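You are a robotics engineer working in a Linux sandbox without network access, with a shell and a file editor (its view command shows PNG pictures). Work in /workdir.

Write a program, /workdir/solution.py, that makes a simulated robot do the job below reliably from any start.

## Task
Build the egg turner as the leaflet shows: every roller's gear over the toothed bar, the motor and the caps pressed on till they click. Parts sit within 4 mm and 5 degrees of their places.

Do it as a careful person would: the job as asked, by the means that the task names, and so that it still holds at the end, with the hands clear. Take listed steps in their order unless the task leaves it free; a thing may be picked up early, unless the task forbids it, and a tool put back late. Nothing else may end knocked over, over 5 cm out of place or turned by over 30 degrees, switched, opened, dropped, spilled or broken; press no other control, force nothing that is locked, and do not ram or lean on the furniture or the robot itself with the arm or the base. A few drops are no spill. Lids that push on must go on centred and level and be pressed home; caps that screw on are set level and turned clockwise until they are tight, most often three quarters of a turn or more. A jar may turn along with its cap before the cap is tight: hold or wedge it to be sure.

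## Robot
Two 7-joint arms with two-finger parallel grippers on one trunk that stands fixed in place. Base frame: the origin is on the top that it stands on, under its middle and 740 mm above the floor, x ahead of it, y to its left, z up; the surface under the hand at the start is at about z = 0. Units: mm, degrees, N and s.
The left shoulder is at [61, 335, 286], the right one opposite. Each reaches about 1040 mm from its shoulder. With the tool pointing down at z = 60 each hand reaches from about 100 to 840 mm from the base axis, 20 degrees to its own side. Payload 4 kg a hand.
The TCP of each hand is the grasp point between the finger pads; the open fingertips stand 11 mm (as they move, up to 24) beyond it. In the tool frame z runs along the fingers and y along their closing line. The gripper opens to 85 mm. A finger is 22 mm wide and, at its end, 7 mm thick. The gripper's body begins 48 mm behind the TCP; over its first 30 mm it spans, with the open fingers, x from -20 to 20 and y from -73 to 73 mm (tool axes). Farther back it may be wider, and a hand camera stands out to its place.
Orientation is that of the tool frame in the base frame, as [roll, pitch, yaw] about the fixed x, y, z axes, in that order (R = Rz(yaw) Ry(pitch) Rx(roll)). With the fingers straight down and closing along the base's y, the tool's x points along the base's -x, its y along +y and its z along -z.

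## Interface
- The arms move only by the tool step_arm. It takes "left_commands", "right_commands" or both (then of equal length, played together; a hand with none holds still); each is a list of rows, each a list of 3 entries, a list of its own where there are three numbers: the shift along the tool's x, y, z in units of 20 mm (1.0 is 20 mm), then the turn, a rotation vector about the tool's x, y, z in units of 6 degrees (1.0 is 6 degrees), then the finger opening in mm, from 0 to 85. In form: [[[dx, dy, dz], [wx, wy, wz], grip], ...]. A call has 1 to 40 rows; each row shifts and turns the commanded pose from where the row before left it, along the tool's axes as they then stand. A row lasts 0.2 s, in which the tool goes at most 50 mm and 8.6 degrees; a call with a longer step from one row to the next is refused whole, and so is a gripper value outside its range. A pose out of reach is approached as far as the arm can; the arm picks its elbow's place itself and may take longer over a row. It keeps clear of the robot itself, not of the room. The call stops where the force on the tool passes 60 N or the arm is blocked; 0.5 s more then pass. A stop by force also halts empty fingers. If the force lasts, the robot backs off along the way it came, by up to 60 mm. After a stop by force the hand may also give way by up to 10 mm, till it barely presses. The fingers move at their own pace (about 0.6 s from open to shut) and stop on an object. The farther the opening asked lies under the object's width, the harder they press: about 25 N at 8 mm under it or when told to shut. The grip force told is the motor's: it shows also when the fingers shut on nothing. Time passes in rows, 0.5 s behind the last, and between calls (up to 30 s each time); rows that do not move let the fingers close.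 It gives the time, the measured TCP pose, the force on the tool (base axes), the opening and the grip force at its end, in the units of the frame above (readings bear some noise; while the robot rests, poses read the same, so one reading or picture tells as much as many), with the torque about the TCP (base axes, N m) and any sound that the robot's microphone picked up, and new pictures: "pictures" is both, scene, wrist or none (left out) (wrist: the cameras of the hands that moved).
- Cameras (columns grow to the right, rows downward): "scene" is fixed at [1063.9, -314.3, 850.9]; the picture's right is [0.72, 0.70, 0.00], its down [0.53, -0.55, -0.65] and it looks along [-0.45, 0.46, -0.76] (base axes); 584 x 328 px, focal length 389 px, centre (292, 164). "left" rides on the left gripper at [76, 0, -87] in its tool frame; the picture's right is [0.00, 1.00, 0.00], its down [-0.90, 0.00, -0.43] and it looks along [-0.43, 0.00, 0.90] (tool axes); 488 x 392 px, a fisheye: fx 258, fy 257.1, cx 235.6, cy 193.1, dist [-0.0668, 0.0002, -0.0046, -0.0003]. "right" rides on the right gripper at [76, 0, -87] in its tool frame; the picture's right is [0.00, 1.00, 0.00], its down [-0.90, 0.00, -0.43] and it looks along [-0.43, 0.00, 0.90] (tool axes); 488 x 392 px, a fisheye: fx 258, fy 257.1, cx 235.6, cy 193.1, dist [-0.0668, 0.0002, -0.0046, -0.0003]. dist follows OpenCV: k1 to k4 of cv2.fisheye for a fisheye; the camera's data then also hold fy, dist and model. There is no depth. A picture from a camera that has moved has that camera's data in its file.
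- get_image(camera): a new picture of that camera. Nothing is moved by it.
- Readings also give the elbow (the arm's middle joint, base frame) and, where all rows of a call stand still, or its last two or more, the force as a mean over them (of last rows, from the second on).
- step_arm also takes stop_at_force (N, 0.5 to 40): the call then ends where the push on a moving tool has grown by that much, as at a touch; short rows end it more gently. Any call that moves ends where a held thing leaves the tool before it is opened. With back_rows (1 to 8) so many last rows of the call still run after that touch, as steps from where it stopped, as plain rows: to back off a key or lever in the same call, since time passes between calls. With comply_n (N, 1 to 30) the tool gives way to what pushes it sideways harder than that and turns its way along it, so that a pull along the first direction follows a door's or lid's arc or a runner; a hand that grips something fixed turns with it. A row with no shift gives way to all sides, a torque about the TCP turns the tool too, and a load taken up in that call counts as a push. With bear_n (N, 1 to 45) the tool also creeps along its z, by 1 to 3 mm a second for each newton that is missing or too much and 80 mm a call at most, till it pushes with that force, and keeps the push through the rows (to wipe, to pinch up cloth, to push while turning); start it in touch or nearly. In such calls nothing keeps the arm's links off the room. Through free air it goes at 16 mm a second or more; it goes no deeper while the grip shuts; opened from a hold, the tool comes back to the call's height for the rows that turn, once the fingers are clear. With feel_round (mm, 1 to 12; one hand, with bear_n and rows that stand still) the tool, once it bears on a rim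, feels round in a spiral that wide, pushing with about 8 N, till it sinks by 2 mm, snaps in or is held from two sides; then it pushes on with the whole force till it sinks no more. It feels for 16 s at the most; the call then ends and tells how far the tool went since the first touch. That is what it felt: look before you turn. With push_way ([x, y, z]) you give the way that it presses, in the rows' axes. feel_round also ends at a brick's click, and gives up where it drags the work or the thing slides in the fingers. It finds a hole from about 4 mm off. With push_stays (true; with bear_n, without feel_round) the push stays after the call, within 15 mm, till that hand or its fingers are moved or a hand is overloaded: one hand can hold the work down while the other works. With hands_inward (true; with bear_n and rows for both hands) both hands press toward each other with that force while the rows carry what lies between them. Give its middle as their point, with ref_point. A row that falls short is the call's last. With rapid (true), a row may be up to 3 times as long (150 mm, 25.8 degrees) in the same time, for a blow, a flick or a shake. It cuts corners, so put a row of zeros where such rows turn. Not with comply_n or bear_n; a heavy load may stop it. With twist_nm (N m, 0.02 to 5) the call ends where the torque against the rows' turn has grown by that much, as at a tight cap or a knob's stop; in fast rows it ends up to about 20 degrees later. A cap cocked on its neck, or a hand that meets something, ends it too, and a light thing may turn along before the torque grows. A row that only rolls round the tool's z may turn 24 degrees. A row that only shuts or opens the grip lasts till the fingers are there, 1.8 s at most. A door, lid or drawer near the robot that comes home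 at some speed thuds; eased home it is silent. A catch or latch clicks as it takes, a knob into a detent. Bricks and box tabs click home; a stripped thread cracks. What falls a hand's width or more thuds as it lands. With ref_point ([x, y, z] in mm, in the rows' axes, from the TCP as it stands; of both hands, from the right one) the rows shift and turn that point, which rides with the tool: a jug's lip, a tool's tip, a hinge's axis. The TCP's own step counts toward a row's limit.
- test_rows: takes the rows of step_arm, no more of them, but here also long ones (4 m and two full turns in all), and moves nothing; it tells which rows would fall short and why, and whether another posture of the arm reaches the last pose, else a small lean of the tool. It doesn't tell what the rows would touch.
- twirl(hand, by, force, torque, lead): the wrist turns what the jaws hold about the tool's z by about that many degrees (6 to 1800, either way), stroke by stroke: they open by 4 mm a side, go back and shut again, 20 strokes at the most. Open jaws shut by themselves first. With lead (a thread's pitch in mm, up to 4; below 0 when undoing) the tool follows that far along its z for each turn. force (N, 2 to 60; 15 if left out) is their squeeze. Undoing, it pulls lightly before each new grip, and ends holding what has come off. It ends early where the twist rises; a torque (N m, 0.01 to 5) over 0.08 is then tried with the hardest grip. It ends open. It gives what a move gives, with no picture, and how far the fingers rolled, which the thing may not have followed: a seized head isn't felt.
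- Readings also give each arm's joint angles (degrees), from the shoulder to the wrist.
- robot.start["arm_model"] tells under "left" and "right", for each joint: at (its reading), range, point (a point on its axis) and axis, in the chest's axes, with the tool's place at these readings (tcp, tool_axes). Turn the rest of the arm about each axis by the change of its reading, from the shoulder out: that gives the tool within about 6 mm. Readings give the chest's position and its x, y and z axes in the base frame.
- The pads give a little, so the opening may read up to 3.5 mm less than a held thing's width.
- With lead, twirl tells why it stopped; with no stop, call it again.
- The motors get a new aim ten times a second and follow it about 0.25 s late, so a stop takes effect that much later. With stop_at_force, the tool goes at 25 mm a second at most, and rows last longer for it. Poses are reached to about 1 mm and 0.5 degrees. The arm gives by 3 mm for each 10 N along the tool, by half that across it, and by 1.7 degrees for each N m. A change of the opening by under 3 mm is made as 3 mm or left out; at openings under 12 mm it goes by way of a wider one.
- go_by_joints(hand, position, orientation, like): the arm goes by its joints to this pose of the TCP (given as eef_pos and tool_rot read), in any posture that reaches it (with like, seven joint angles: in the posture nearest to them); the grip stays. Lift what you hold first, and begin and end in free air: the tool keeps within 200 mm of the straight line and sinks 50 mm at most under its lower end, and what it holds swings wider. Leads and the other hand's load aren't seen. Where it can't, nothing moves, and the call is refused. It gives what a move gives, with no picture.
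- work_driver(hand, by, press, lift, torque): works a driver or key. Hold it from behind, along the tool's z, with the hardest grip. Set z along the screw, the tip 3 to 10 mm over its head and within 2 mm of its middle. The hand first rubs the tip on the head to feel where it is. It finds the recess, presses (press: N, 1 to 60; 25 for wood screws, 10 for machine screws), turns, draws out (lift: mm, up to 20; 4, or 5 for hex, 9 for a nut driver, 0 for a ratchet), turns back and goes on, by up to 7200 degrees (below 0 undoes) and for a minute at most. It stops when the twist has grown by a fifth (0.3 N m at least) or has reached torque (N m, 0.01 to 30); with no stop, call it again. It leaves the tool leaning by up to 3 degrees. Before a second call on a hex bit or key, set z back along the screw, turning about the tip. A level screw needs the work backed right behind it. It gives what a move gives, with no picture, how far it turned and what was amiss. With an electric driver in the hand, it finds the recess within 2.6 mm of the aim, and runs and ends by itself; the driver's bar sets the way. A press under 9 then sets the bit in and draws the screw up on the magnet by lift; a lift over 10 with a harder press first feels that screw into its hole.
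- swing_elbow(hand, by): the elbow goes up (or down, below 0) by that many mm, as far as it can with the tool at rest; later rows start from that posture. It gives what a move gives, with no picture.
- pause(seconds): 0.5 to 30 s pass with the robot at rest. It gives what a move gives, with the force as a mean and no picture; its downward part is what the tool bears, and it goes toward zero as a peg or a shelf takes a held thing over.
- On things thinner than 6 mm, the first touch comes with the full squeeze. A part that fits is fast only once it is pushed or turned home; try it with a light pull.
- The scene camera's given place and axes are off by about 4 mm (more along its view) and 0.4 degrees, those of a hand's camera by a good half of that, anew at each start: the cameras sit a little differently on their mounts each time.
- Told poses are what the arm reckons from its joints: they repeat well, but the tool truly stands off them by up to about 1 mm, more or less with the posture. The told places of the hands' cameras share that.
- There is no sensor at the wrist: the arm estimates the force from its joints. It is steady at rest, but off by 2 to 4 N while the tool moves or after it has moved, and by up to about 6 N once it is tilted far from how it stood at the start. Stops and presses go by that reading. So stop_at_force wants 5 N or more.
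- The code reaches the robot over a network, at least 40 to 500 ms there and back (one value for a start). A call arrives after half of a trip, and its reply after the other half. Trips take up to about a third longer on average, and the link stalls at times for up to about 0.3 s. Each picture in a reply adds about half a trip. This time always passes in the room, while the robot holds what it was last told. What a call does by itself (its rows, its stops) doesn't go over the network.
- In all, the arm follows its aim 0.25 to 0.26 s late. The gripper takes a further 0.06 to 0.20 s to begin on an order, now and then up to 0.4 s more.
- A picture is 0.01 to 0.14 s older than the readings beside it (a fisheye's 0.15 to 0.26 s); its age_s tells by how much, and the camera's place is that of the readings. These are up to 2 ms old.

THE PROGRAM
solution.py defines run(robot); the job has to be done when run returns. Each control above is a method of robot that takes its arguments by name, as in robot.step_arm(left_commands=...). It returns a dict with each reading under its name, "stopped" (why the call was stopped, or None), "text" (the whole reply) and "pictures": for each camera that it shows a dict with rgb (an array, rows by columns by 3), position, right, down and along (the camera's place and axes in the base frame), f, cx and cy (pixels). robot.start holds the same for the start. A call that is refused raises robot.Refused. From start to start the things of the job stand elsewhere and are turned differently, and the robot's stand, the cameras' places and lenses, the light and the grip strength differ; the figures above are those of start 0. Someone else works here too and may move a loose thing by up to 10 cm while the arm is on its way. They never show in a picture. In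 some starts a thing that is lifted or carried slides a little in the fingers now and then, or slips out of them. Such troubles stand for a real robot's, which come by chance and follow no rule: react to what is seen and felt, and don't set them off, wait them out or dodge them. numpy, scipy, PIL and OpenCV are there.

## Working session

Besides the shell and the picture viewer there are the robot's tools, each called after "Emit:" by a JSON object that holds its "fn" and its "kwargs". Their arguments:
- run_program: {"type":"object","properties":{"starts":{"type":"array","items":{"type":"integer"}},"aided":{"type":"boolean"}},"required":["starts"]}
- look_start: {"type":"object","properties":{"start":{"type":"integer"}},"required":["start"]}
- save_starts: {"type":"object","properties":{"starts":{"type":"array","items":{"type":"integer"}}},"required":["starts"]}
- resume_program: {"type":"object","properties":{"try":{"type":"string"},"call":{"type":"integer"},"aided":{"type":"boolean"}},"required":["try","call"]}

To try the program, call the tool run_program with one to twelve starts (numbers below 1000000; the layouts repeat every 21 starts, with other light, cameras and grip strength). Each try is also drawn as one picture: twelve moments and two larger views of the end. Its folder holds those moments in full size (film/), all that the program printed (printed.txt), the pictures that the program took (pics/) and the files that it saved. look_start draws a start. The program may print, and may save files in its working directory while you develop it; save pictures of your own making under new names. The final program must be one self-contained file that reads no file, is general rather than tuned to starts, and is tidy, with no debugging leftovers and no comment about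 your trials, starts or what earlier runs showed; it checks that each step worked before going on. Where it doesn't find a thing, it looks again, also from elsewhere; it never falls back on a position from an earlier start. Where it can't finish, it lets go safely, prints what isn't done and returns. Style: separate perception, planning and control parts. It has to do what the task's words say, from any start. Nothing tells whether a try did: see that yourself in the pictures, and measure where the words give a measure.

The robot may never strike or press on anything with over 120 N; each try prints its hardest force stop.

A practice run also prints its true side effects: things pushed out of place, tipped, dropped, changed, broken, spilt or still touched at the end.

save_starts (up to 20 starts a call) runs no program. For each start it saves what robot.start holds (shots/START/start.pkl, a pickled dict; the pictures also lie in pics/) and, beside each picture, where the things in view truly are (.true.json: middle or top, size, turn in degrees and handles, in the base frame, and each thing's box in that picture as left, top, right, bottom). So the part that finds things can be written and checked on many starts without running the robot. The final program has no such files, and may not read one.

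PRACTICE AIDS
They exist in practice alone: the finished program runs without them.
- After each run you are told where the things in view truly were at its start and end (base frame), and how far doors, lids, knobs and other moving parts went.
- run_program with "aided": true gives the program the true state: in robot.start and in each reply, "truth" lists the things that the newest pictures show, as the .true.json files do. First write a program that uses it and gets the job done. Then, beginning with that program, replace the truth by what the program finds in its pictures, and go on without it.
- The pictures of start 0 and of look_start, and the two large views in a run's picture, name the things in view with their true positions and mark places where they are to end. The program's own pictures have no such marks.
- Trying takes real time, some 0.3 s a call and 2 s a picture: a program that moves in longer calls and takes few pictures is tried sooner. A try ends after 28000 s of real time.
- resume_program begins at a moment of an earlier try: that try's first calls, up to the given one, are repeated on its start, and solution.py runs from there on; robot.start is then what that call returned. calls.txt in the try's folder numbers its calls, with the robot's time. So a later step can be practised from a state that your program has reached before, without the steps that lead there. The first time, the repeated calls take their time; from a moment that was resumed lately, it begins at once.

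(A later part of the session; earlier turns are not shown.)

```bash
mkdir -p /workdir/dev; cd /workdir; cat > dev/geo.py <<'E'
import numpy as np, cv2, json, glob, os
from PIL import Image
class Cam:
    def __init__(s,d,rgb=None):
        s.p=np.array(d['position'],float)
        R=np.array([d['right'],d['down'],d['along']],float)
        u,_,vt=np.linalg.svd(R); s.R=u@vt
        s.f=d['f']; s.fy=d.get('fy',d['f']); s.cx=d['cx']; s.cy=d['cy']
        s.k=np.array(d['dist'],float) if d.get('model')=='fisheye' else None
        s.rgb=d.get('rgb') if rgb is None else rgb
    def proj(s,P):
        q=(np.asarray(P,float)-s.p)@s.R.T
        if s.k is None:
            return np.stack([s.cx+s.f*q[...,0]/q[...,2], s.cy+s.fy*q[...,1]/q[...,2]],-1)
        r=np.hypot(q[...,0],q[...,1])+1e-9; t=np.arctan2(r,q[...,2]); t2=t*t
        d=t*(1+t2*(s.k[0]+t2*(s.k[1]+t2*(s.k[2]+t2*s.k[3]))))
        return np.stack([s.cx+s.f*d*q[...,0]/r, s.cy+s.fy*d*q[...,1]/r],-1)
    def ray(s,uv):
        uv=np.asarray(uv,float); x=(uv[...,0]-s.cx)/s.f; y=(uv[...,1]-s.cy)/s.fy
        if s.k is None: q=np.stack([x,y,np.ones_like(x)],-1)
        else:
            d=np.hypot(x,y)+1e-9; t=d.copy()
            for _ in range(12):
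                t2=t*t; t=d/(1+t2*(s.k[0]+t2*(s.k[1]+t2*(s.k[2]+t2*s.k[3]))))
            q=np.stack([np.sin(t)*x/d,np.sin(t)*y/d,np.cos(t)],-1)
        q=q/np.linalg.norm(q,axis=-1,keepdims=True)
        return q@s.R
    def hit(s,uv,z):
        r=s.ray(uv); return s.p+r*((z-s.p[2])/r[...,2])[...,None]
    def warp(s,o,a,b,w,h,interp=cv2.INTER_CUBIC):
        j,i=np.meshgrid(np.arange(w),np.arange(h))
        P=np.asarray(o,float)+j[...,None]*np.asarray(a,float)+i[...,None]*np.asarray(b,float)
        uv=s.proj(P).astype(np.float32)
        return cv2.remap(s.rgb,uv[...,0],uv[...,1],interp)
def load(path):
    path=path[:-4] if path.endswith('.png') else path
    return Cam(json.load(open(path+'.json')),np.array(Image.open(path+'.png').convert('RGB')))
def tri(cams,uvs):
    A=np.zeros((3,3));b=np.zeros(3)
    for c,uv in zip(cams,uvs):
        r=c.ray(uv);M=np.eye(3)-np.outer(r,r);A+=M;b+=M@c.p
    P=np.linalg.solve(A,b)
    return P,[np.round(c.proj(P)-np.array(uv),1) for c,uv in zip(cams,uvs)]
def top(c,x0,x1,y0,y1,z,k=2,grid=0):
    """picture: columns = +y, rows = +x"""
    im=c.warp([x0,y0,z],[0,1/k,0],[1/k,0,0],int((y1-y0)*k),int((x1-x0)*k)).copy()
    if grid:
        for x in np.arange(np.ceil(x0/grid)*grid,x1,grid):
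            r=int((x-x0)*k); cv2.line(im,(0,r),(8,r),(255,0,255),1); cv2.putText(im,str(int(x)),(10,r+4),0,0.4,(255,0,255),1)
        for y in np.arange(np.ceil(y0/grid)*grid,y1,grid):
            r=int((y-y0)*k); cv2.line(im,(r,0),(r,8),(255,0,255),1); cv2.putText(im,str(int(y)),(r-10,20),0,0.4,(255,0,255),1)
    return im
def save(im,name='a'):
    Image.fromarray(np.ascontiguousarray(im)).save(f'/workdir/v/{name}.png')
E
cd dev; python3 - <<'E'
from geo import *
c=load('../shots/0/pics/000_scene'); c2=load('../shots/15/pics/000_scene'); c3=load('../shots/14/pics/000_scene')
print(c.hit([585/3,490/3],0),c.hit([908/3,298/3],0))
print(tri([c,c3],[[430/3,190/3],[805-584,75]]),tri([c,c3],[[810/3,22/3],[913-584,12]]))
save(top(c,300,850,-300,650,9,1.6,50))
E
```

```text
[359.5458886    9.33339349   0.        ] [388.7907152 429.2968728   0.       ]
(array([251.26815919,   1.96860089, 286.59581945]), [array([-0.2,  1.4]), array([ 0.2, -1.3])]) (array([256.93597524, 420.88928753, 276.37334511]), [array([-0. ,  0.1]), array([ 0. , -0.1])])
```

View /workdir/v/a.png

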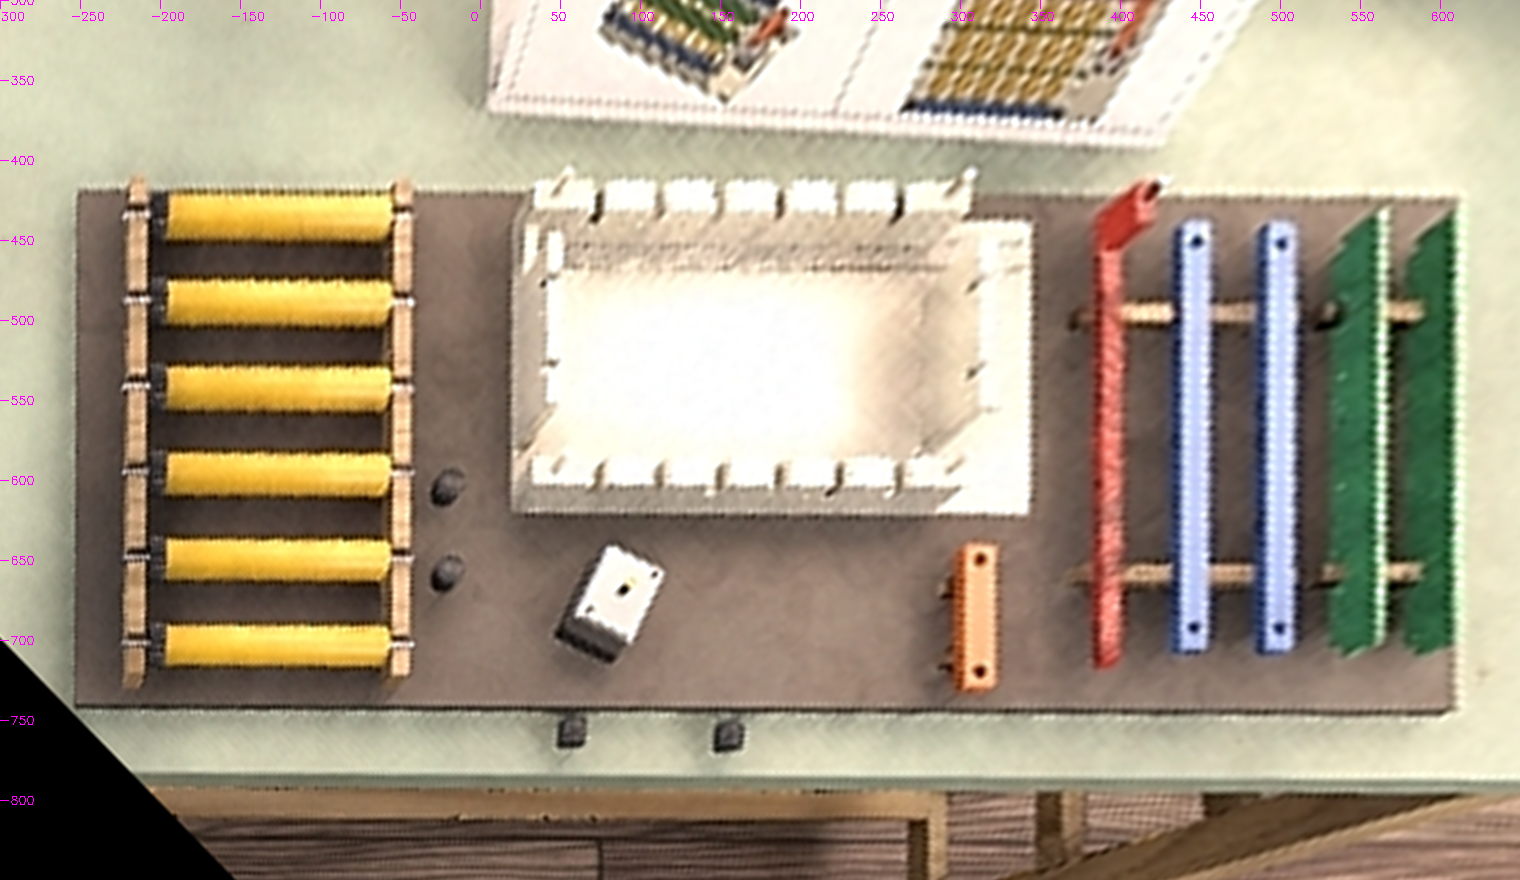

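```bash
cd /workdir; cat > dev/lib0.py <<'E'
import numpy as np
from scipy.spatial.transform import Rotation as Rot
def rz(a): return Rot.from_euler('z',a,degrees=True).as_matrix()
def down(yaw,pitch=0,roll=0):
    """tool x along yaw; pitch>0 leans the fingers toward tool +x"""
    return rz(yaw)@np.diag([1.,-1,-1])@Rot.from_euler('y',pitch,degrees=True).as_matrix()@Rot.from_euler('x',roll,degrees=True).as_matrix()
CAM=np.array([76.,0,-87])
class Arm:
    def __init__(s,robot,side):
        s.robot=robot;s.side=side;s.take(robot.start);s.grip=min(85,s.width)
    def take(s,r):
        k=s.side+'_';s.r=r
        s.p=np.array(r[k+'eef_pos'],float);s.R=Rot.from_euler('xyz',r[k+'tool_rot'],degrees=True).as_matrix()
        s.F=np.array(r[k+'force']);s.width=r[k+'grip_width'];s.q=r[k+'joint angles'];s.T=np.array(r[k+'wrist_torque'])
    def rows(s,way,step=40,turn=8,grip=None):
        p,R=s.p,s.R;out=[];g=s.grip if grip is None else grip
        for P,Q in way:
            P=np.asarray(P,float);Q=R if Q is None else Q
            w=Rot.from_matrix(R.T@Q).as_rotvec();n=max(1,int(np.ceil(max(np.linalg.norm(P-p)/step,np.degrees(np.linalg.norm(w))/turn))))
            d=(P-p)/n;dR=Rot.from_rotvec(w/n).as_matrix()
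            for i in range(n):
                out.append([list(map(float,R.T@d/20)),list(map(float,np.degrees(w/n)/6)),float(g)]);R=R@dR
            p=P
        return out
    def send(s,rows,**kw):
        while rows:
            r=s.robot.step_arm(**{s.side+'_commands':rows[:40]},**(kw if len(rows)<=40 else {k:v for k,v in kw.items() if k!='pictures'}));s.take(r);s.grip=rows[:40][-1][2];rows=rows[40:]
            if r['stopped']: print('STOP',r['stopped']);break
        return r
    def go(s,*way,step=40,turn=8,grip=None,still=0,**kw):
        rows=s.rows(way,step,turn,grip);rows+=[[[0,0,0],[0,0,0],rows[-1][2]]]*still
        r=s.send(rows,**kw)
        print(s.side,'t',r['time'],'want',np.round(way[-1][0],1),'got',s.p,r[s.side+'_tool_rot'],'F',s.F,'w',s.width,'q',s.q)
        return r
    def setgrip(s,g,**kw):
        r=s.send([[[0,0,0],[0,0,0],g]],**kw);print('grip',g,'->',s.width,r[s.side+'_grasp_force'],'F',s.F,s.p);return r
    def cam(s,c,R,**kw):
        s.go((np.asarray(c,float)-R@CAM,R),still=1,**kw);return s.robot.get_image(camera=s.side)
E
cat > dev/e1.py <<'E'
def run(robot):
    L=Arm(robot,'left');R=Arm(robot,'right')
    R.go(([400,-330,300],None))
    r=L.go(([560,300,300],down(90)),([580,250,260],down(0)))
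    print(r['text']);print([k for k in r])
    for z,x in ((290,470),(180,515)):
        for y in ((350,215,80) if z>200 else (80,215,350)):
            L.cam([x,y,z],down(0,-40))
    L.go(([560,300,260],down(0)))
    for c in ([530,300,190],[530,180,190],[530,60,190],[680,80,170],[690,300,170],[650,430,180],[500,430,180],[650,550,180]):
        L.cam(c,down(0,25))
E
cat dev/lib0.py dev/e1.py > solution.py
```

```text
(no output)
```

Emit:
{"fn": "run_program", "kwargs": {"starts": [0], "aided": true}}

```text
start 0: the program ran to its end; ended at 35 s after 31 calls; force stops 0; side effects: none; picture: runs/003_start0/film.png
truly, at the start (base frame, mm): toothed bar middle [581.0, 380.0, 41.0], turned 180.0 degrees; egg roller middle [710.0, -135.0, 26.0], turned 180.0 degrees; egg roller middle [658.0, -135.0, 26.0], turned 180.0 degrees; egg roller middle [606.0, -135.0, 26.0], turned 180.0 degrees; egg roller middle [554.0, -135.0, 26.0], turned 180.0 degrees; egg roller middle [502.0, -135.0, 26.0], turned 180.0 degrees; egg roller middle [450.0, -135.0, 26.0], turned 180.0 degrees; keeper strip middle [580.0, 430.0, 23.0], turned 180.0 degrees; lane divider middle [580.0, 532.0, 24.0], turned 180.0 degrees; keeper strip middle [580.0, 482.0, 23.0], turned 180.0 degrees; lane divider middle [580.0, 578.0, 24.0], turned 180.0 degrees; drive arm middle [690.0, 300.0, 22.0], turned 90.0 degrees; push cap middle [662.0, -22.0, 17.0], turned -104.0 degrees; push cap middle [609.0, -22.0, 17.0], turned 85.0 degrees; push cap middle [757.0, 59.0, 8.0], turned 86.0 degrees; push cap middle [758.0, 156.0, 8.0], turned -93.0 degrees
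truly, at the end (base frame, mm): toothed bar middle [507.0, 503.0, 41.0], turned -178.0 degrees; egg roller middle [657.0, -7.0, 26.0], turned -178.0 degrees; egg roller middle [605.0, -9.0, 26.0], turned -178.0 degrees; egg roller middle [553.0, -11.0, 26.0], turned -178.0 degrees; egg roller middle [501.0, -13.0, 26.0], turned -178.0 degrees; egg roller middle [449.0, -15.0, 26.0], turned -178.0 degrees; egg roller middle [398.0, -17.0, 26.0], turned -178.0 degrees; keeper strip middle [504.0, 552.0, 23.0], turned -178.0 degrees; lane divider middle [500.0, 655.0, 24.0], turned -178.0 degrees; keeper strip middle [502.0, 604.0, 23.0], turned -178.0 degrees; lane divider middle [498.0, 701.0, 24.0], turned -178.0 degrees; drive arm middle [627.0, 432.0, 22.0], turned 78.0 degrees; push cap middle [604.0, 104.0, 17.0], turned -101.0 degrees; push cap middle [551.0, 102.0, 17.0], turned 87.0 degrees; push cap middle [757.0, 59.0, 8.0], turned 86.0 degrees; push cap middle [758.0, 156.0, 8.0], turned -93.0 degrees
', 'right_force', 'right_wrist_torque', 'right_grip_width', 'right_grasp_force', 'right_joint angles', 'right_elbow', "left joints allow a turn about the tool's z of", 'chest position', 'chest axes', 'truth', 'pictures']
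left t 9.4 want [355.9 350.  272.2] got [356.1 350.4 272.1] [179.9, 39.8, 0.3] F [0.1 1.9 0. ] w 85.2 q [-6.4, 30.7, -5.8, 85.7, 2.9, 103.6, -0.3]
left t 11.2 want [355.9 215.  272.2] got [355.  214.5 271.9] [179.9, 40.2, -0.4] F [ 1.3  3.1 -0.3] w 85.2 q [7.5, 32.6, -9.1, 82.8, -6.0, 103.6, -15.9]
left t 12.9 want [355.9  80.  272.2] got [355.7  80.  271.5] [-179.7, 40.0, 0.3] F [0.8 2.9 0.3] w 85.2 q [20.0, 38.9, -12.6, 71.8, -12.6, 104.5, -31.8]
left t 14.5 want [400.9  80.  162.2] got [401.8  80.1 162.4] [-179.9, 39.8, 0.2] F [ 0.7  3.2 -0.2] w 85.2 q [19.4, 50.6, -10.9, 69.6, -9.8, 95.8, -27.0]
left t 16.2 want [400.9 215.  162.2] got [400.7 214.9 162.5] [179.6, 40.0, -0.3] F [ 0.8  1.6 -1. ] w 85.2 q [7.0, 45.4, -8.5, 80.8, -3.9, 93.0, -13.9]
left t 18.0 want [400.9 350.  162.2] got [401.3 350.2 162.3] [-179.7, 40.0, 0.2] F [1.1 0.8 0.6] w 85.2 q [-5.0, 43.9, -4.9, 83.5, 3.7, 92.8, -1.0]
left t 19.9 want [560 300 260] got [560.4 300.1 260.2] [179.8, 0.1, 0.0] F [ 0.6  1.3 -0.5] w 85.2 q [-0.7, 28.6, -6.3, 77.5, 3.0, 74.2, -5.7]
left t 22.2 want [497.9 300.   79. ] got [498.2 299.9  78.5] [-179.9, -24.8, 0.0] F [ 0.1 -0.7  0.7] w 85.2 q [10.5, 28.6, 6.6, 131.4, 10.2, -4.7, -15.7]
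left t 23.7 want [497.9 180.   79. ] got [497.2 179.7  79.4] [180.0, -25.4, -0.3] F [-0.5 -0.5  0.3] w 85.2 q [41.4, 31.5, 20.8, 126.5, -2.3, 0.4, -23.1]
left t 25.4 want [497.9  60.   79. ] got [498.4  60.1  79.4] [179.9, -25.0, 0.4] F [ 0.3  0.8 -0.6] w 85.2 q [62.0, 38.1, 30.0, 113.6, -8.7, 12.8, -32.9]
left t 27.1 want [647.9  80.   59. ] got [647.8  80.2  57.9] [-179.9, -24.9, -0.4] F [ 0.6 -0.4  0.8] w 85.2 q [39.7, 48.1, 18.7, 90.8, -5.1, 20.6, -24.9]
left t 29.3 want [657.9 300.   59. ] got [659.7 293.6  61.7] [179.4, -25.4, 0.5] F [ 4.7 -6.7  0.2] w 85.2 q [5.5, 42.4, 2.2, 101.7, -0.5, 10.4, -4.0]
left t 31.2 want [617.9 430.   69. ] got [614.9 436.   68. ] [-179.3, -24.6, -0.3] F [ 0.3 -0.2 -0.2] w 85.2 q [-20.2, 39.8, -9.5, 107.2, 4.9, 9.4, 9.7]
left t 32.9 want [467.9 430.   69. ] got [468.  430.   69.3] [180.0, -25.3, 0.1] F [ 1.3 -0.2  0.9] w 85.2 q [-31.1, 30.7, -14.5, 134.2, 7.6, -8.1, 12.3]
left t 34.8 want [617.9 550.   69. ] got [618.7 549.7  68.3] [179.7, -24.8, 0.0] F [ 1.   0.7 -0.7] w 85.2 q [-41.2, 45.3, -21.8, 97.8, 12.0, 17.2, 17.8]
```

```bash
cd /workdir/runs/003_start0; ls . film pics | tr '\n' ' '; head -c 2500 printed.txt; cat calls.txt | cut -c1-150 | head -8
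```

```text
.: calls.txt film film.png pics printed.txt solution.py  film: 00_0s.png 01_7s.png 02_7s.png 03_13s.png 04_18s.png 05_18s.png 06_24s.png 07_24s.png 08_29s.png 09_35s.png 10_35s.png 11_35s.png  pics: 000_left.json 000_left.png 000_right.json 000_right.png 000_scene.json 000_scene.png 005_left.json 005_left.png 007_left.json 007_left.png 010_left.json 010_left.png 012_left.json 012_left.png 014_left.json 014_left.png 017_left.json 017_left.png 020_left.json 020_left.png 023_left.json 023_left.png 025_left.json 025_left.png 027_left.json 027_left.png 030_left.json 030_left.png 032_left.json 032_left.png 034_left.json 034_left.png 037_left.json 037_left.png right t 1.8 want [ 400 -330  300] got [ 399.4 -330.2  300.2] [179.9, 0.0, -179.9] F [-0.5  1.  -0.8] w 85.2 q [-30.1, 7.4, -33.5, 101.3, 4.1, 72.5, 175.6]
left t 7.2 want [580 250 260] got [579.5 250.1 259.6] [-179.9, 0.2, 0.0] F [0.3 0.6 0.7] w 85.2 q [4.4, 32.1, -7.4, 71.8, 4.1, 76.6, -11.7]
time: 7.2
left_eef_pos: [579.5, 250.1, 259.6]
left_tool_rot: [-179.9, 0.2, 0.0]
left_force: [0.3, 0.6, 0.7]
left_wrist_torque: [-0.13, 0.05, -0.03]
left_grip_width: 85.2
left_grasp_force: 0.1
left_joint angles: [4.4, 32.1, -7.4, 71.8, 4.1, 76.6, -11.7]
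left_elbow: [283.1, 318.1, 643.0]
right_eef_pos: [399.8, -329.8, 300.0]
right_tool_rot: [-179.9, 0.0, -179.9]
right_force: [-0.4, 1.6, -0.8]
right_wrist_torque: [-0.25, 0.13, -0.05]
right_grip_width: 85.2
right_grasp_force: 0.0
right_joint angles: [-29.8, 7.5, -33.6, 101.2, 4.4, 72.6, 175.2]
right_elbow: [101.9, -360.9, 703.1]
left joints allow a turn about the tool's z of: [220.0, -200.0]
chest position: [0.1, 0.0, 285.7]
chest axes: [[1.0, 0.0, 0.0], [0.0, 1.0, 0.0], [0.0, 0.0, 1.0]]
['stopped', 'text', 'time', 'left_eef_pos', 'left_tool_rot', 'left_force', 'left_wrist_torque', 'left_grip_width', 'left_grasp_force', 'left_joint angles', 'left_elbow', 'right_eef_pos', 'right_tool_rot', 'right_force', 'right_wrist_torque', 'right_grip_width', 'right_grasp_force', 'right_joint angles', 'right_elbow', "left joints allow a turn about the tool's z of", 'chest position', 'chest axes', 'truth', 'pictures']
left t 9.4 want [355.9 350.  272.2] got [356.1 350.4 272.1] [179.9, 39.8, 0.3] F [0.1 1.9 0. ] w 85.2 q [-6.4, 30.7, -5.8, 85.7, 2.9, 103.6, -0.3]
left t 11.2 want [355.9 215.  272.2] got [355.  214.5 271.9] [179.9, 40.2, -0.4] F [ 1.3  3.1 -0.3] w 85.2 q [7.5, 32.6, -9.1, 82.8, -6.0, 103.6, -15.9]
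left t 12.9 want [355.9  80.  272.2] got [355.7  80.  271.5] [-179.7, 40.0, 0.3] F [0.8 2.9 0.3] w 85.2 q [20.0, 38.9, -12.6, 71.8, -12.6, 104.5, -31.8]
left t 14.5 want [400.9  80.  162.2] got [401.8  80.1 162.4] [-179.9, 39.8, 0.2] F [ 0.7  3.2 -0.2] w 85.2 q [19.4, 50.6, -10.9, 69.6, -9.8, 95.8, -27.0]
left t 16.2 want [400.9 215.  162.2] got [400.7 214.9 162.5] [179.6, 40.0, -0.3] F [ 0.8  1.6 -1. ] w 85.2 q [7.0, 45.4, -8.5, 80.8, -3.9, 93.0, -13.9]
left t 18.0 want [400.9 350.  162.2] got [401.3 350.2 162.3] [-179.7, 40.0, 0.2] F [1.1 0.8 0.6] w 85.2 q [-5.0, 43.9, -4.9, 83.5, 3.7, 92.8, -1.0]
left t 19.9 want [560 300 260] got [560.4 300.1 260.2] [179.8, 0.1, 0.0] F [ 0.6  1.3 -0.5] w 85.2 q [-0.7, 28.6, -6.3, 77.5, 3.0, 1 1.8 s step_arm
2 7.2 s step_arm
3 9.4 s step_arm
4 9.6 s get_image
5 11.2 s step_arm
6 11.3 s get_image
7 12.9 s step_arm
8 13.0 s get_image
```

View /workdir/runs/003_start0/film.png

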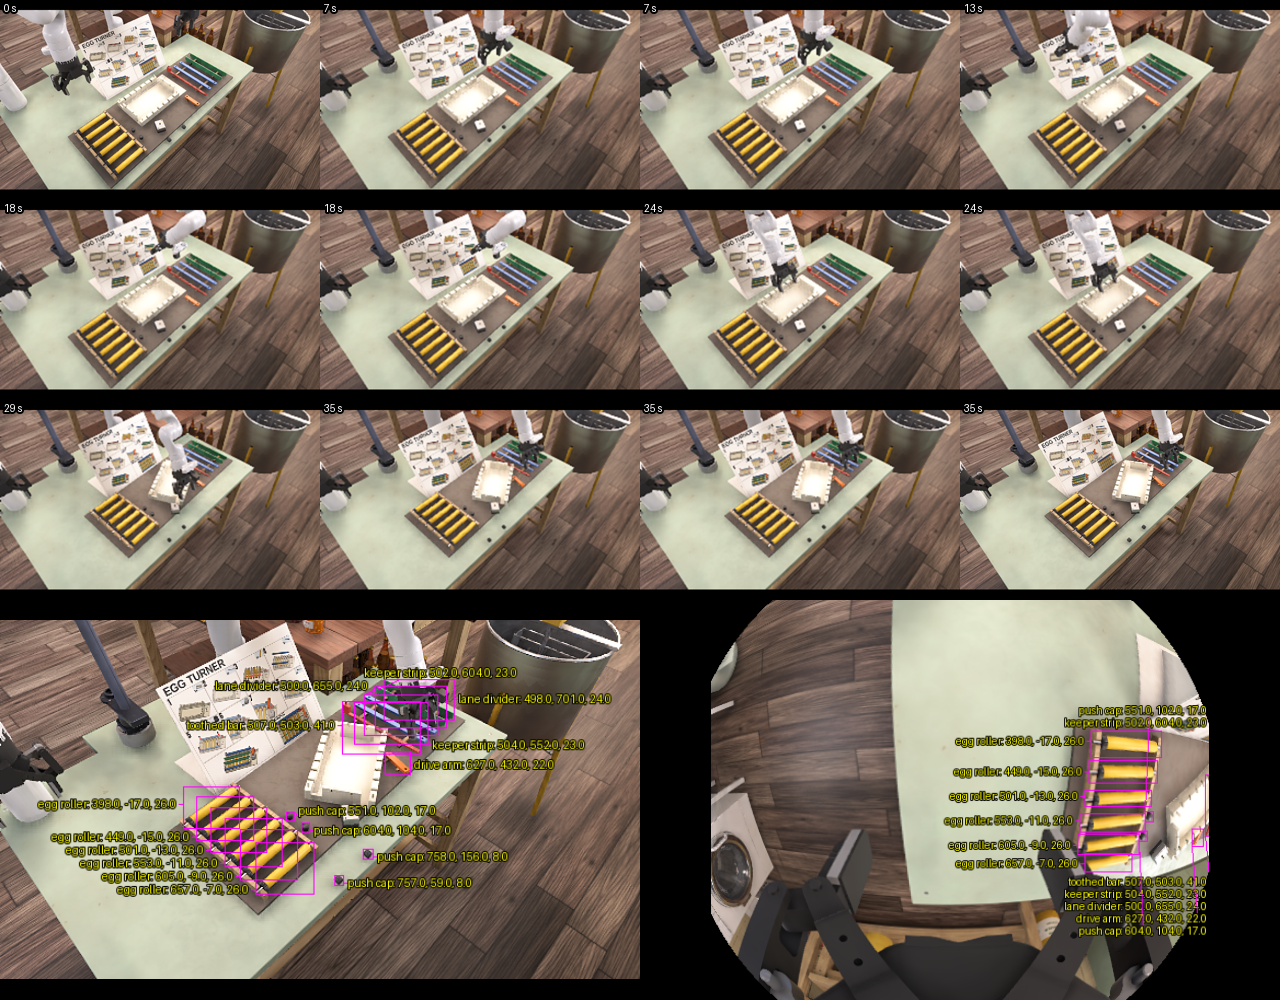

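```bash
cd /workdir/dev; python3 - <<'E'
from geo import *
cs=[load(f'../runs/003_start0/pics/{n}_left') for n in ('005','007','010','012','014','017')]
W=np.vstack([np.hstack([cs[2].rgb,cs[1].rgb,cs[0].rgb]),np.hstack([cs[3].rgb,cs[4].rgb,cs[5].rgb])])
save(W)
E
```

```text
(no output)
```

View /workdir/v/a.png

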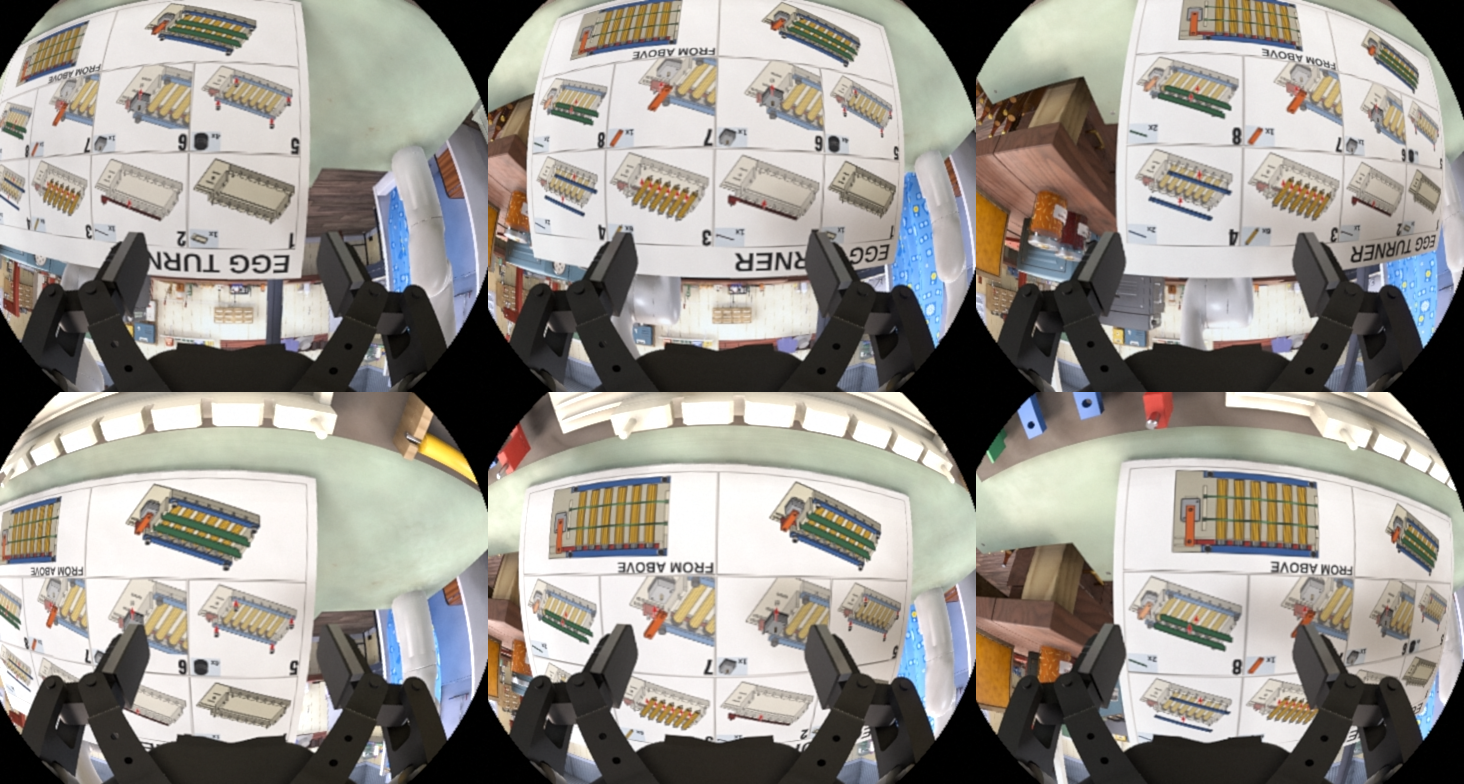

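```bash
cd /workdir/dev; python3 - <<'E'
from geo import *
cs=[load(f'../runs/003_start0/pics/{n}_left') for n in ('005','007','010','012','014','017')]
A,e=tri([cs[3],cs[4]],[[317,478-392],[909-488,480-392]]);print(A,e)
B,e=tri([cs[5],cs[4]],[[1122-976,461-392],[526-488,489-392]]);print(B,e)
C,e=tri([cs[2],cs[1]],[[302,276],[902-488,262]]);print(C,e)
a=(B-A)/np.linalg.norm(B-A); b=A-C; b-=a*(a@b); H=np.linalg.norm(b); b/=H; Wd=np.linalg.norm(B-A)
print(Wd,H)
k=4
o=A-b*H
w,h=int(Wd*k),int(H*k)
j,i=np.meshgrid(np.arange(w),np.arange(h));P=o+j[...,None]*a/k+i[...,None]*b/k
best=np.full((h,w),1e9);out=np.zeros((h,w,3),np.uint8)
# one picture per leaflet cell
cell=(np.minimum(j*4//w,3))+4*np.where(i<h*0.40,0,np.where(i<h*0.69,1,2))
pick={0:2,1:2,2:1,3:0,4:2,5:2,6:1,7:0,8:3,9:3,10:5,11:5}
ims=[c.warp(o,a/k,b/k,w,h) for c in cs]
for c_,p in pick.items(): out[cell==c_]=ims[p][cell==c_]
save(out)
E
```

```text
[3.75399114e+02 8.45921982e+00 1.98298469e-01] [array([ -1.3, -10. ]), array([0.7, 8.2])]
[388.1522493  427.64561361   7.86598099] [array([0. , 0.7]), array([-0.1, -0.5])]
[242.59975735  20.64727979 269.68426516] [array([-0.,  1.]), array([-0. , -0.8])]
419.45043634076103 300.3932518689965
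```

View /workdir/v/a.png

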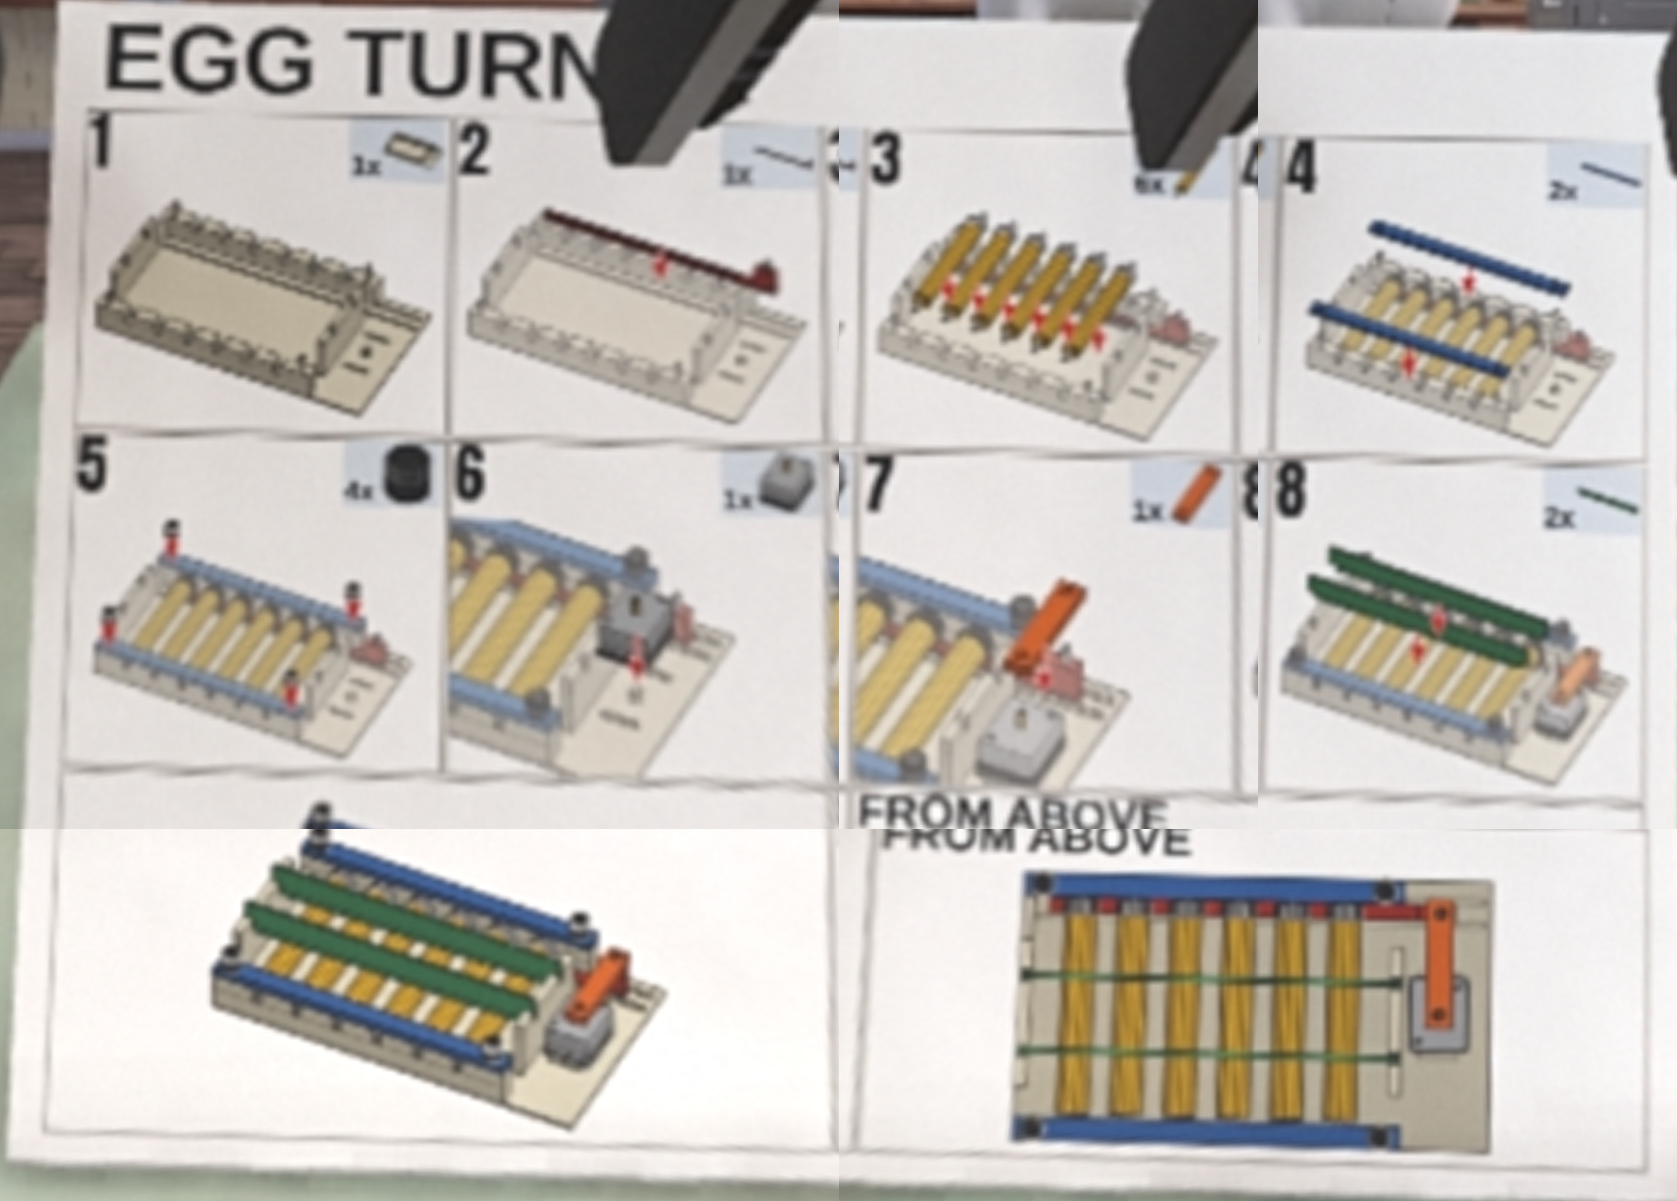

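```bash
cd /workdir/dev; python3 - <<'E'
from geo import *
cs=[load(f'../runs/003_start0/pics/{n}_left') for n in ('020','025','027','034')]
W=np.vstack([np.hstack([cs[0].rgb[:290],cs[1].rgb[:290]]),np.hstack([cs[2].rgb[:290],cs[3].rgb[:290]])])
save(cv2.resize(W,None,fx=1.7,fy=1.7,interpolation=cv2.INTER_CUBIC))
E
```

```text
(no output)
```

View /workdir/v/a.png

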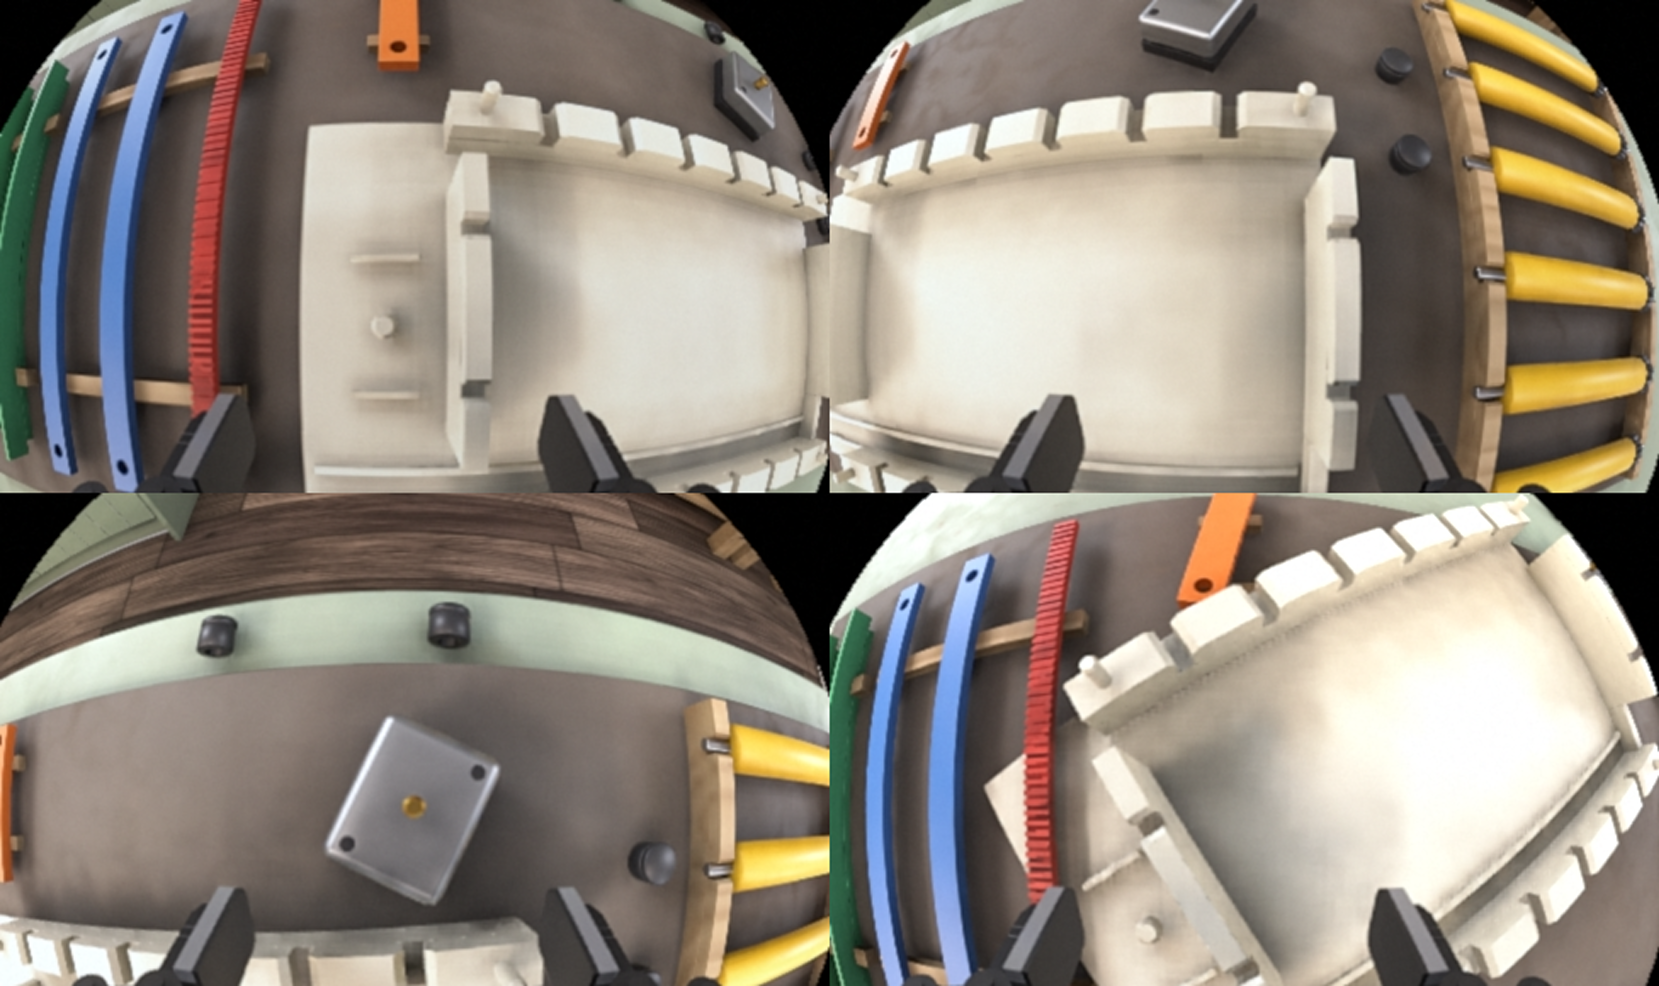

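```bash
cd /workdir; cat > dev/e2.py <<'E'
import pickle
def run(robot):
    L=Arm(robot,'left');R=Arm(robot,'right');shots=[]
    def look(A,p,yaw,pitch=0,tag=''):
        r0=A.go((p,down(yaw,pitch)),still=2)
        r=robot.get_image(camera=A.side)
        if A.side+'_eef_pos' in r: A.take(r)
        shots.append(dict(tag=tag,side=A.side,p=A.p,R=A.R,w=A.width,pic=r['pictures'][A.side]))
        print('   after',A.p,r['time'])
    for p,yaw in (([450,-135,85],180),([580,-135,85],180),([580,-220,85],180),([500,-200,85],90),([500,-100,85],90),([500,-200,85],0),([500,-135,85],-90),([500,-30,95],-90)):
        look(R,p,yaw,tag='roll')
    R.go(([400,-330,200],down(90)))
    z=100
    for p in ([520,290,z],[520,170,z],[520,50,z],[640,50,z],[640,170,z],[640,290,z]): look(L,p,180,tag='frame')
    for p in ([590,290,z],[480,290,z],[480,150,z],[480,10,z],[590,10,z]): look(L,p,90,tag='frame')
    for p in ([570,40,z],[570,170,z],[570,290,z],[440,290,z],[440,170,z],[440,40,z]): look(L,p,0,tag='frame')
    for p in ([480,70,z],[590,70,z],[590,340,z],[480,340,z]): look(L,p,-90,tag='frame')
    for p,yaw in (([460,420,z],-90),([690,420,80],-90),([690,560,80],-90),([690,480,80],0),([440,480,z],0),([440,390,z],0),([460,370,z],90),([460,540,80],90),([690,540,80],90),([690,290,80],90),([690,300,80],0),([660,80,85],0),([680,60,85],90),([700,80,85],180)):
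        look(L,p,yaw,tag='parts')
    for g in (60,40,20,0):
        L.setgrip(g);look(L,[600,170,130],180,tag='grip')
    pickle.dump(shots,open('shots.pkl','wb'))
E
cat dev/lib0.py dev/e2.py > solution.py
```

```text
(no output)
```

Emit:
{"fn": "run_program", "kwargs": {"starts": [0]}}

```text
start 0: the program crashed; ended at 2 s after 2 calls; force stops 0; side effects: none; picture: runs/004_start0/film.png
truly, at the start (base frame, mm): toothed bar middle [581.0, 380.0, 41.0], turned 180.0 degrees; egg roller middle [710.0, -135.0, 26.0], turned 180.0 degrees; egg roller middle [658.0, -135.0, 26.0], turned 180.0 degrees; egg roller middle [606.0, -135.0, 26.0], turned 180.0 degrees; egg roller middle [554.0, -135.0, 26.0], turned 180.0 degrees; egg roller middle [502.0, -135.0, 26.0], turned 180.0 degrees; egg roller middle [450.0, -135.0, 26.0], turned 180.0 degrees; keeper strip middle [580.0, 430.0, 23.0], turned 180.0 degrees; lane divider middle [580.0, 532.0, 24.0], turned 180.0 degrees; keeper strip middle [580.0, 482.0, 23.0], turned 180.0 degrees; lane divider middle [580.0, 578.0, 24.0], turned 180.0 degrees; drive arm middle [690.0, 300.0, 22.0], turned 90.0 degrees; push cap middle [662.0, -22.0, 17.0], turned -104.0 degrees; push cap middle [609.0, -22.0, 17.0], turned 85.0 degrees; push cap middle [757.0, 59.0, 8.0], turned 86.0 degrees; push cap middle [758.0, 156.0, 8.0], turned -93.0 degrees
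truly, at the end (base frame, mm): toothed bar middle [581.0, 380.0, 41.0], turned 180.0 degrees; egg roller middle [710.0, -135.0, 26.0], turned 180.0 degrees; egg roller middle [658.0, -135.0, 26.0], turned 180.0 degrees; egg roller middle [606.0, -135.0, 26.0], turned 180.0 degrees; egg roller middle [554.0, -135.0, 26.0], turned 180.0 degrees; egg roller middle [502.0, -135.0, 26.0], turned 180.0 degrees; egg roller middle [450.0, -135.0, 26.0], turned 180.0 degrees; keeper strip middle [580.0, 430.0, 23.0], turned 180.0 degrees; lane divider middle [580.0, 532.0, 24.0], turned 180.0 degrees; keeper strip middle [580.0, 482.0, 23.0], turned 180.0 degrees; lane divider middle [580.0, 578.0, 24.0], turned 180.0 degrees; drive arm middle [690.0, 300.0, 22.0], turned 90.0 degrees; push cap middle [662.0, -22.0, 17.0], turned -104.0 degrees; push cap middle [609.0, -22.0, 17.0], turned 85.0 degrees; push cap middle [757.0, 59.0, 8.0], turned 86.0 degrees; push cap middle [758.0, 156.0, 8.0], turned -93.0 degrees
right t 2.0 want [ 450 -135   85] got [ 449.6 -134.6   84.7] [-179.9, 0.0, -179.9] F [-0.2  1.2 -0.6] w 85.2 q [6.2, 38.0, -30.2, 105.4, 26.7, 43.8, 129.2]
Traceback (most recent call last):
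  File "solution.py", line 49, in run
    look(R,p,yaw,tag='roll')
    ~~~~^^^^^^^^^^^^^^^^^^^^
  File "solution.py", line 47, in look
    print('   after',A.p,r['time'])
                         ~^^^^^^^^
KeyError: 'time'
```

```bash
cd /workdir/runs; ls; ls 004*; cut -c1-175 004*/printed.txt | sed -n 1,24p
```

```text
003_start0
004_start0
calls.txt
film
film.png
pics
printed.txt
solution.py
right t 2.0 want [ 450 -135   85] got [ 449.6 -134.6   84.7] [-179.9, 0.0, -179.9] F [-0.2  1.2 -0.6] w 85.2 q [6.2, 38.0, -30.2, 105.4, 26.7, 43.8, 129.2]
Traceback (most recent call last):
  File "solution.py", line 49, in run
    look(R,p,yaw,tag='roll')
    ~~~~^^^^^^^^^^^^^^^^^^^^
  File "solution.py", line 47, in look
    print('   after',A.p,r['time'])
                         ~^^^^^^^^
KeyError: 'time'
```

```bash
cd /workdir; python3 - <<'E'
s=open('dev/e2.py').read()
s=s.replace("""r0=A.go((p,down(yaw,pitch)),still=2)
        r=robot.get_image(camera=A.side)
        if A.side+'_eef_pos' in r: A.take(r)
""","""r=A.go((p,down(yaw,pitch)),still=4,pictures='wrist')
""").replace("        print('   after',A.p,r['time'])\n","")
s+="    print('\\n'*3+' '*2000)\n"
open('dev/e2.py','w').write(s)
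E
cat dev/lib0.py dev/e2.py > solution.py
```

```text
(no output)
```

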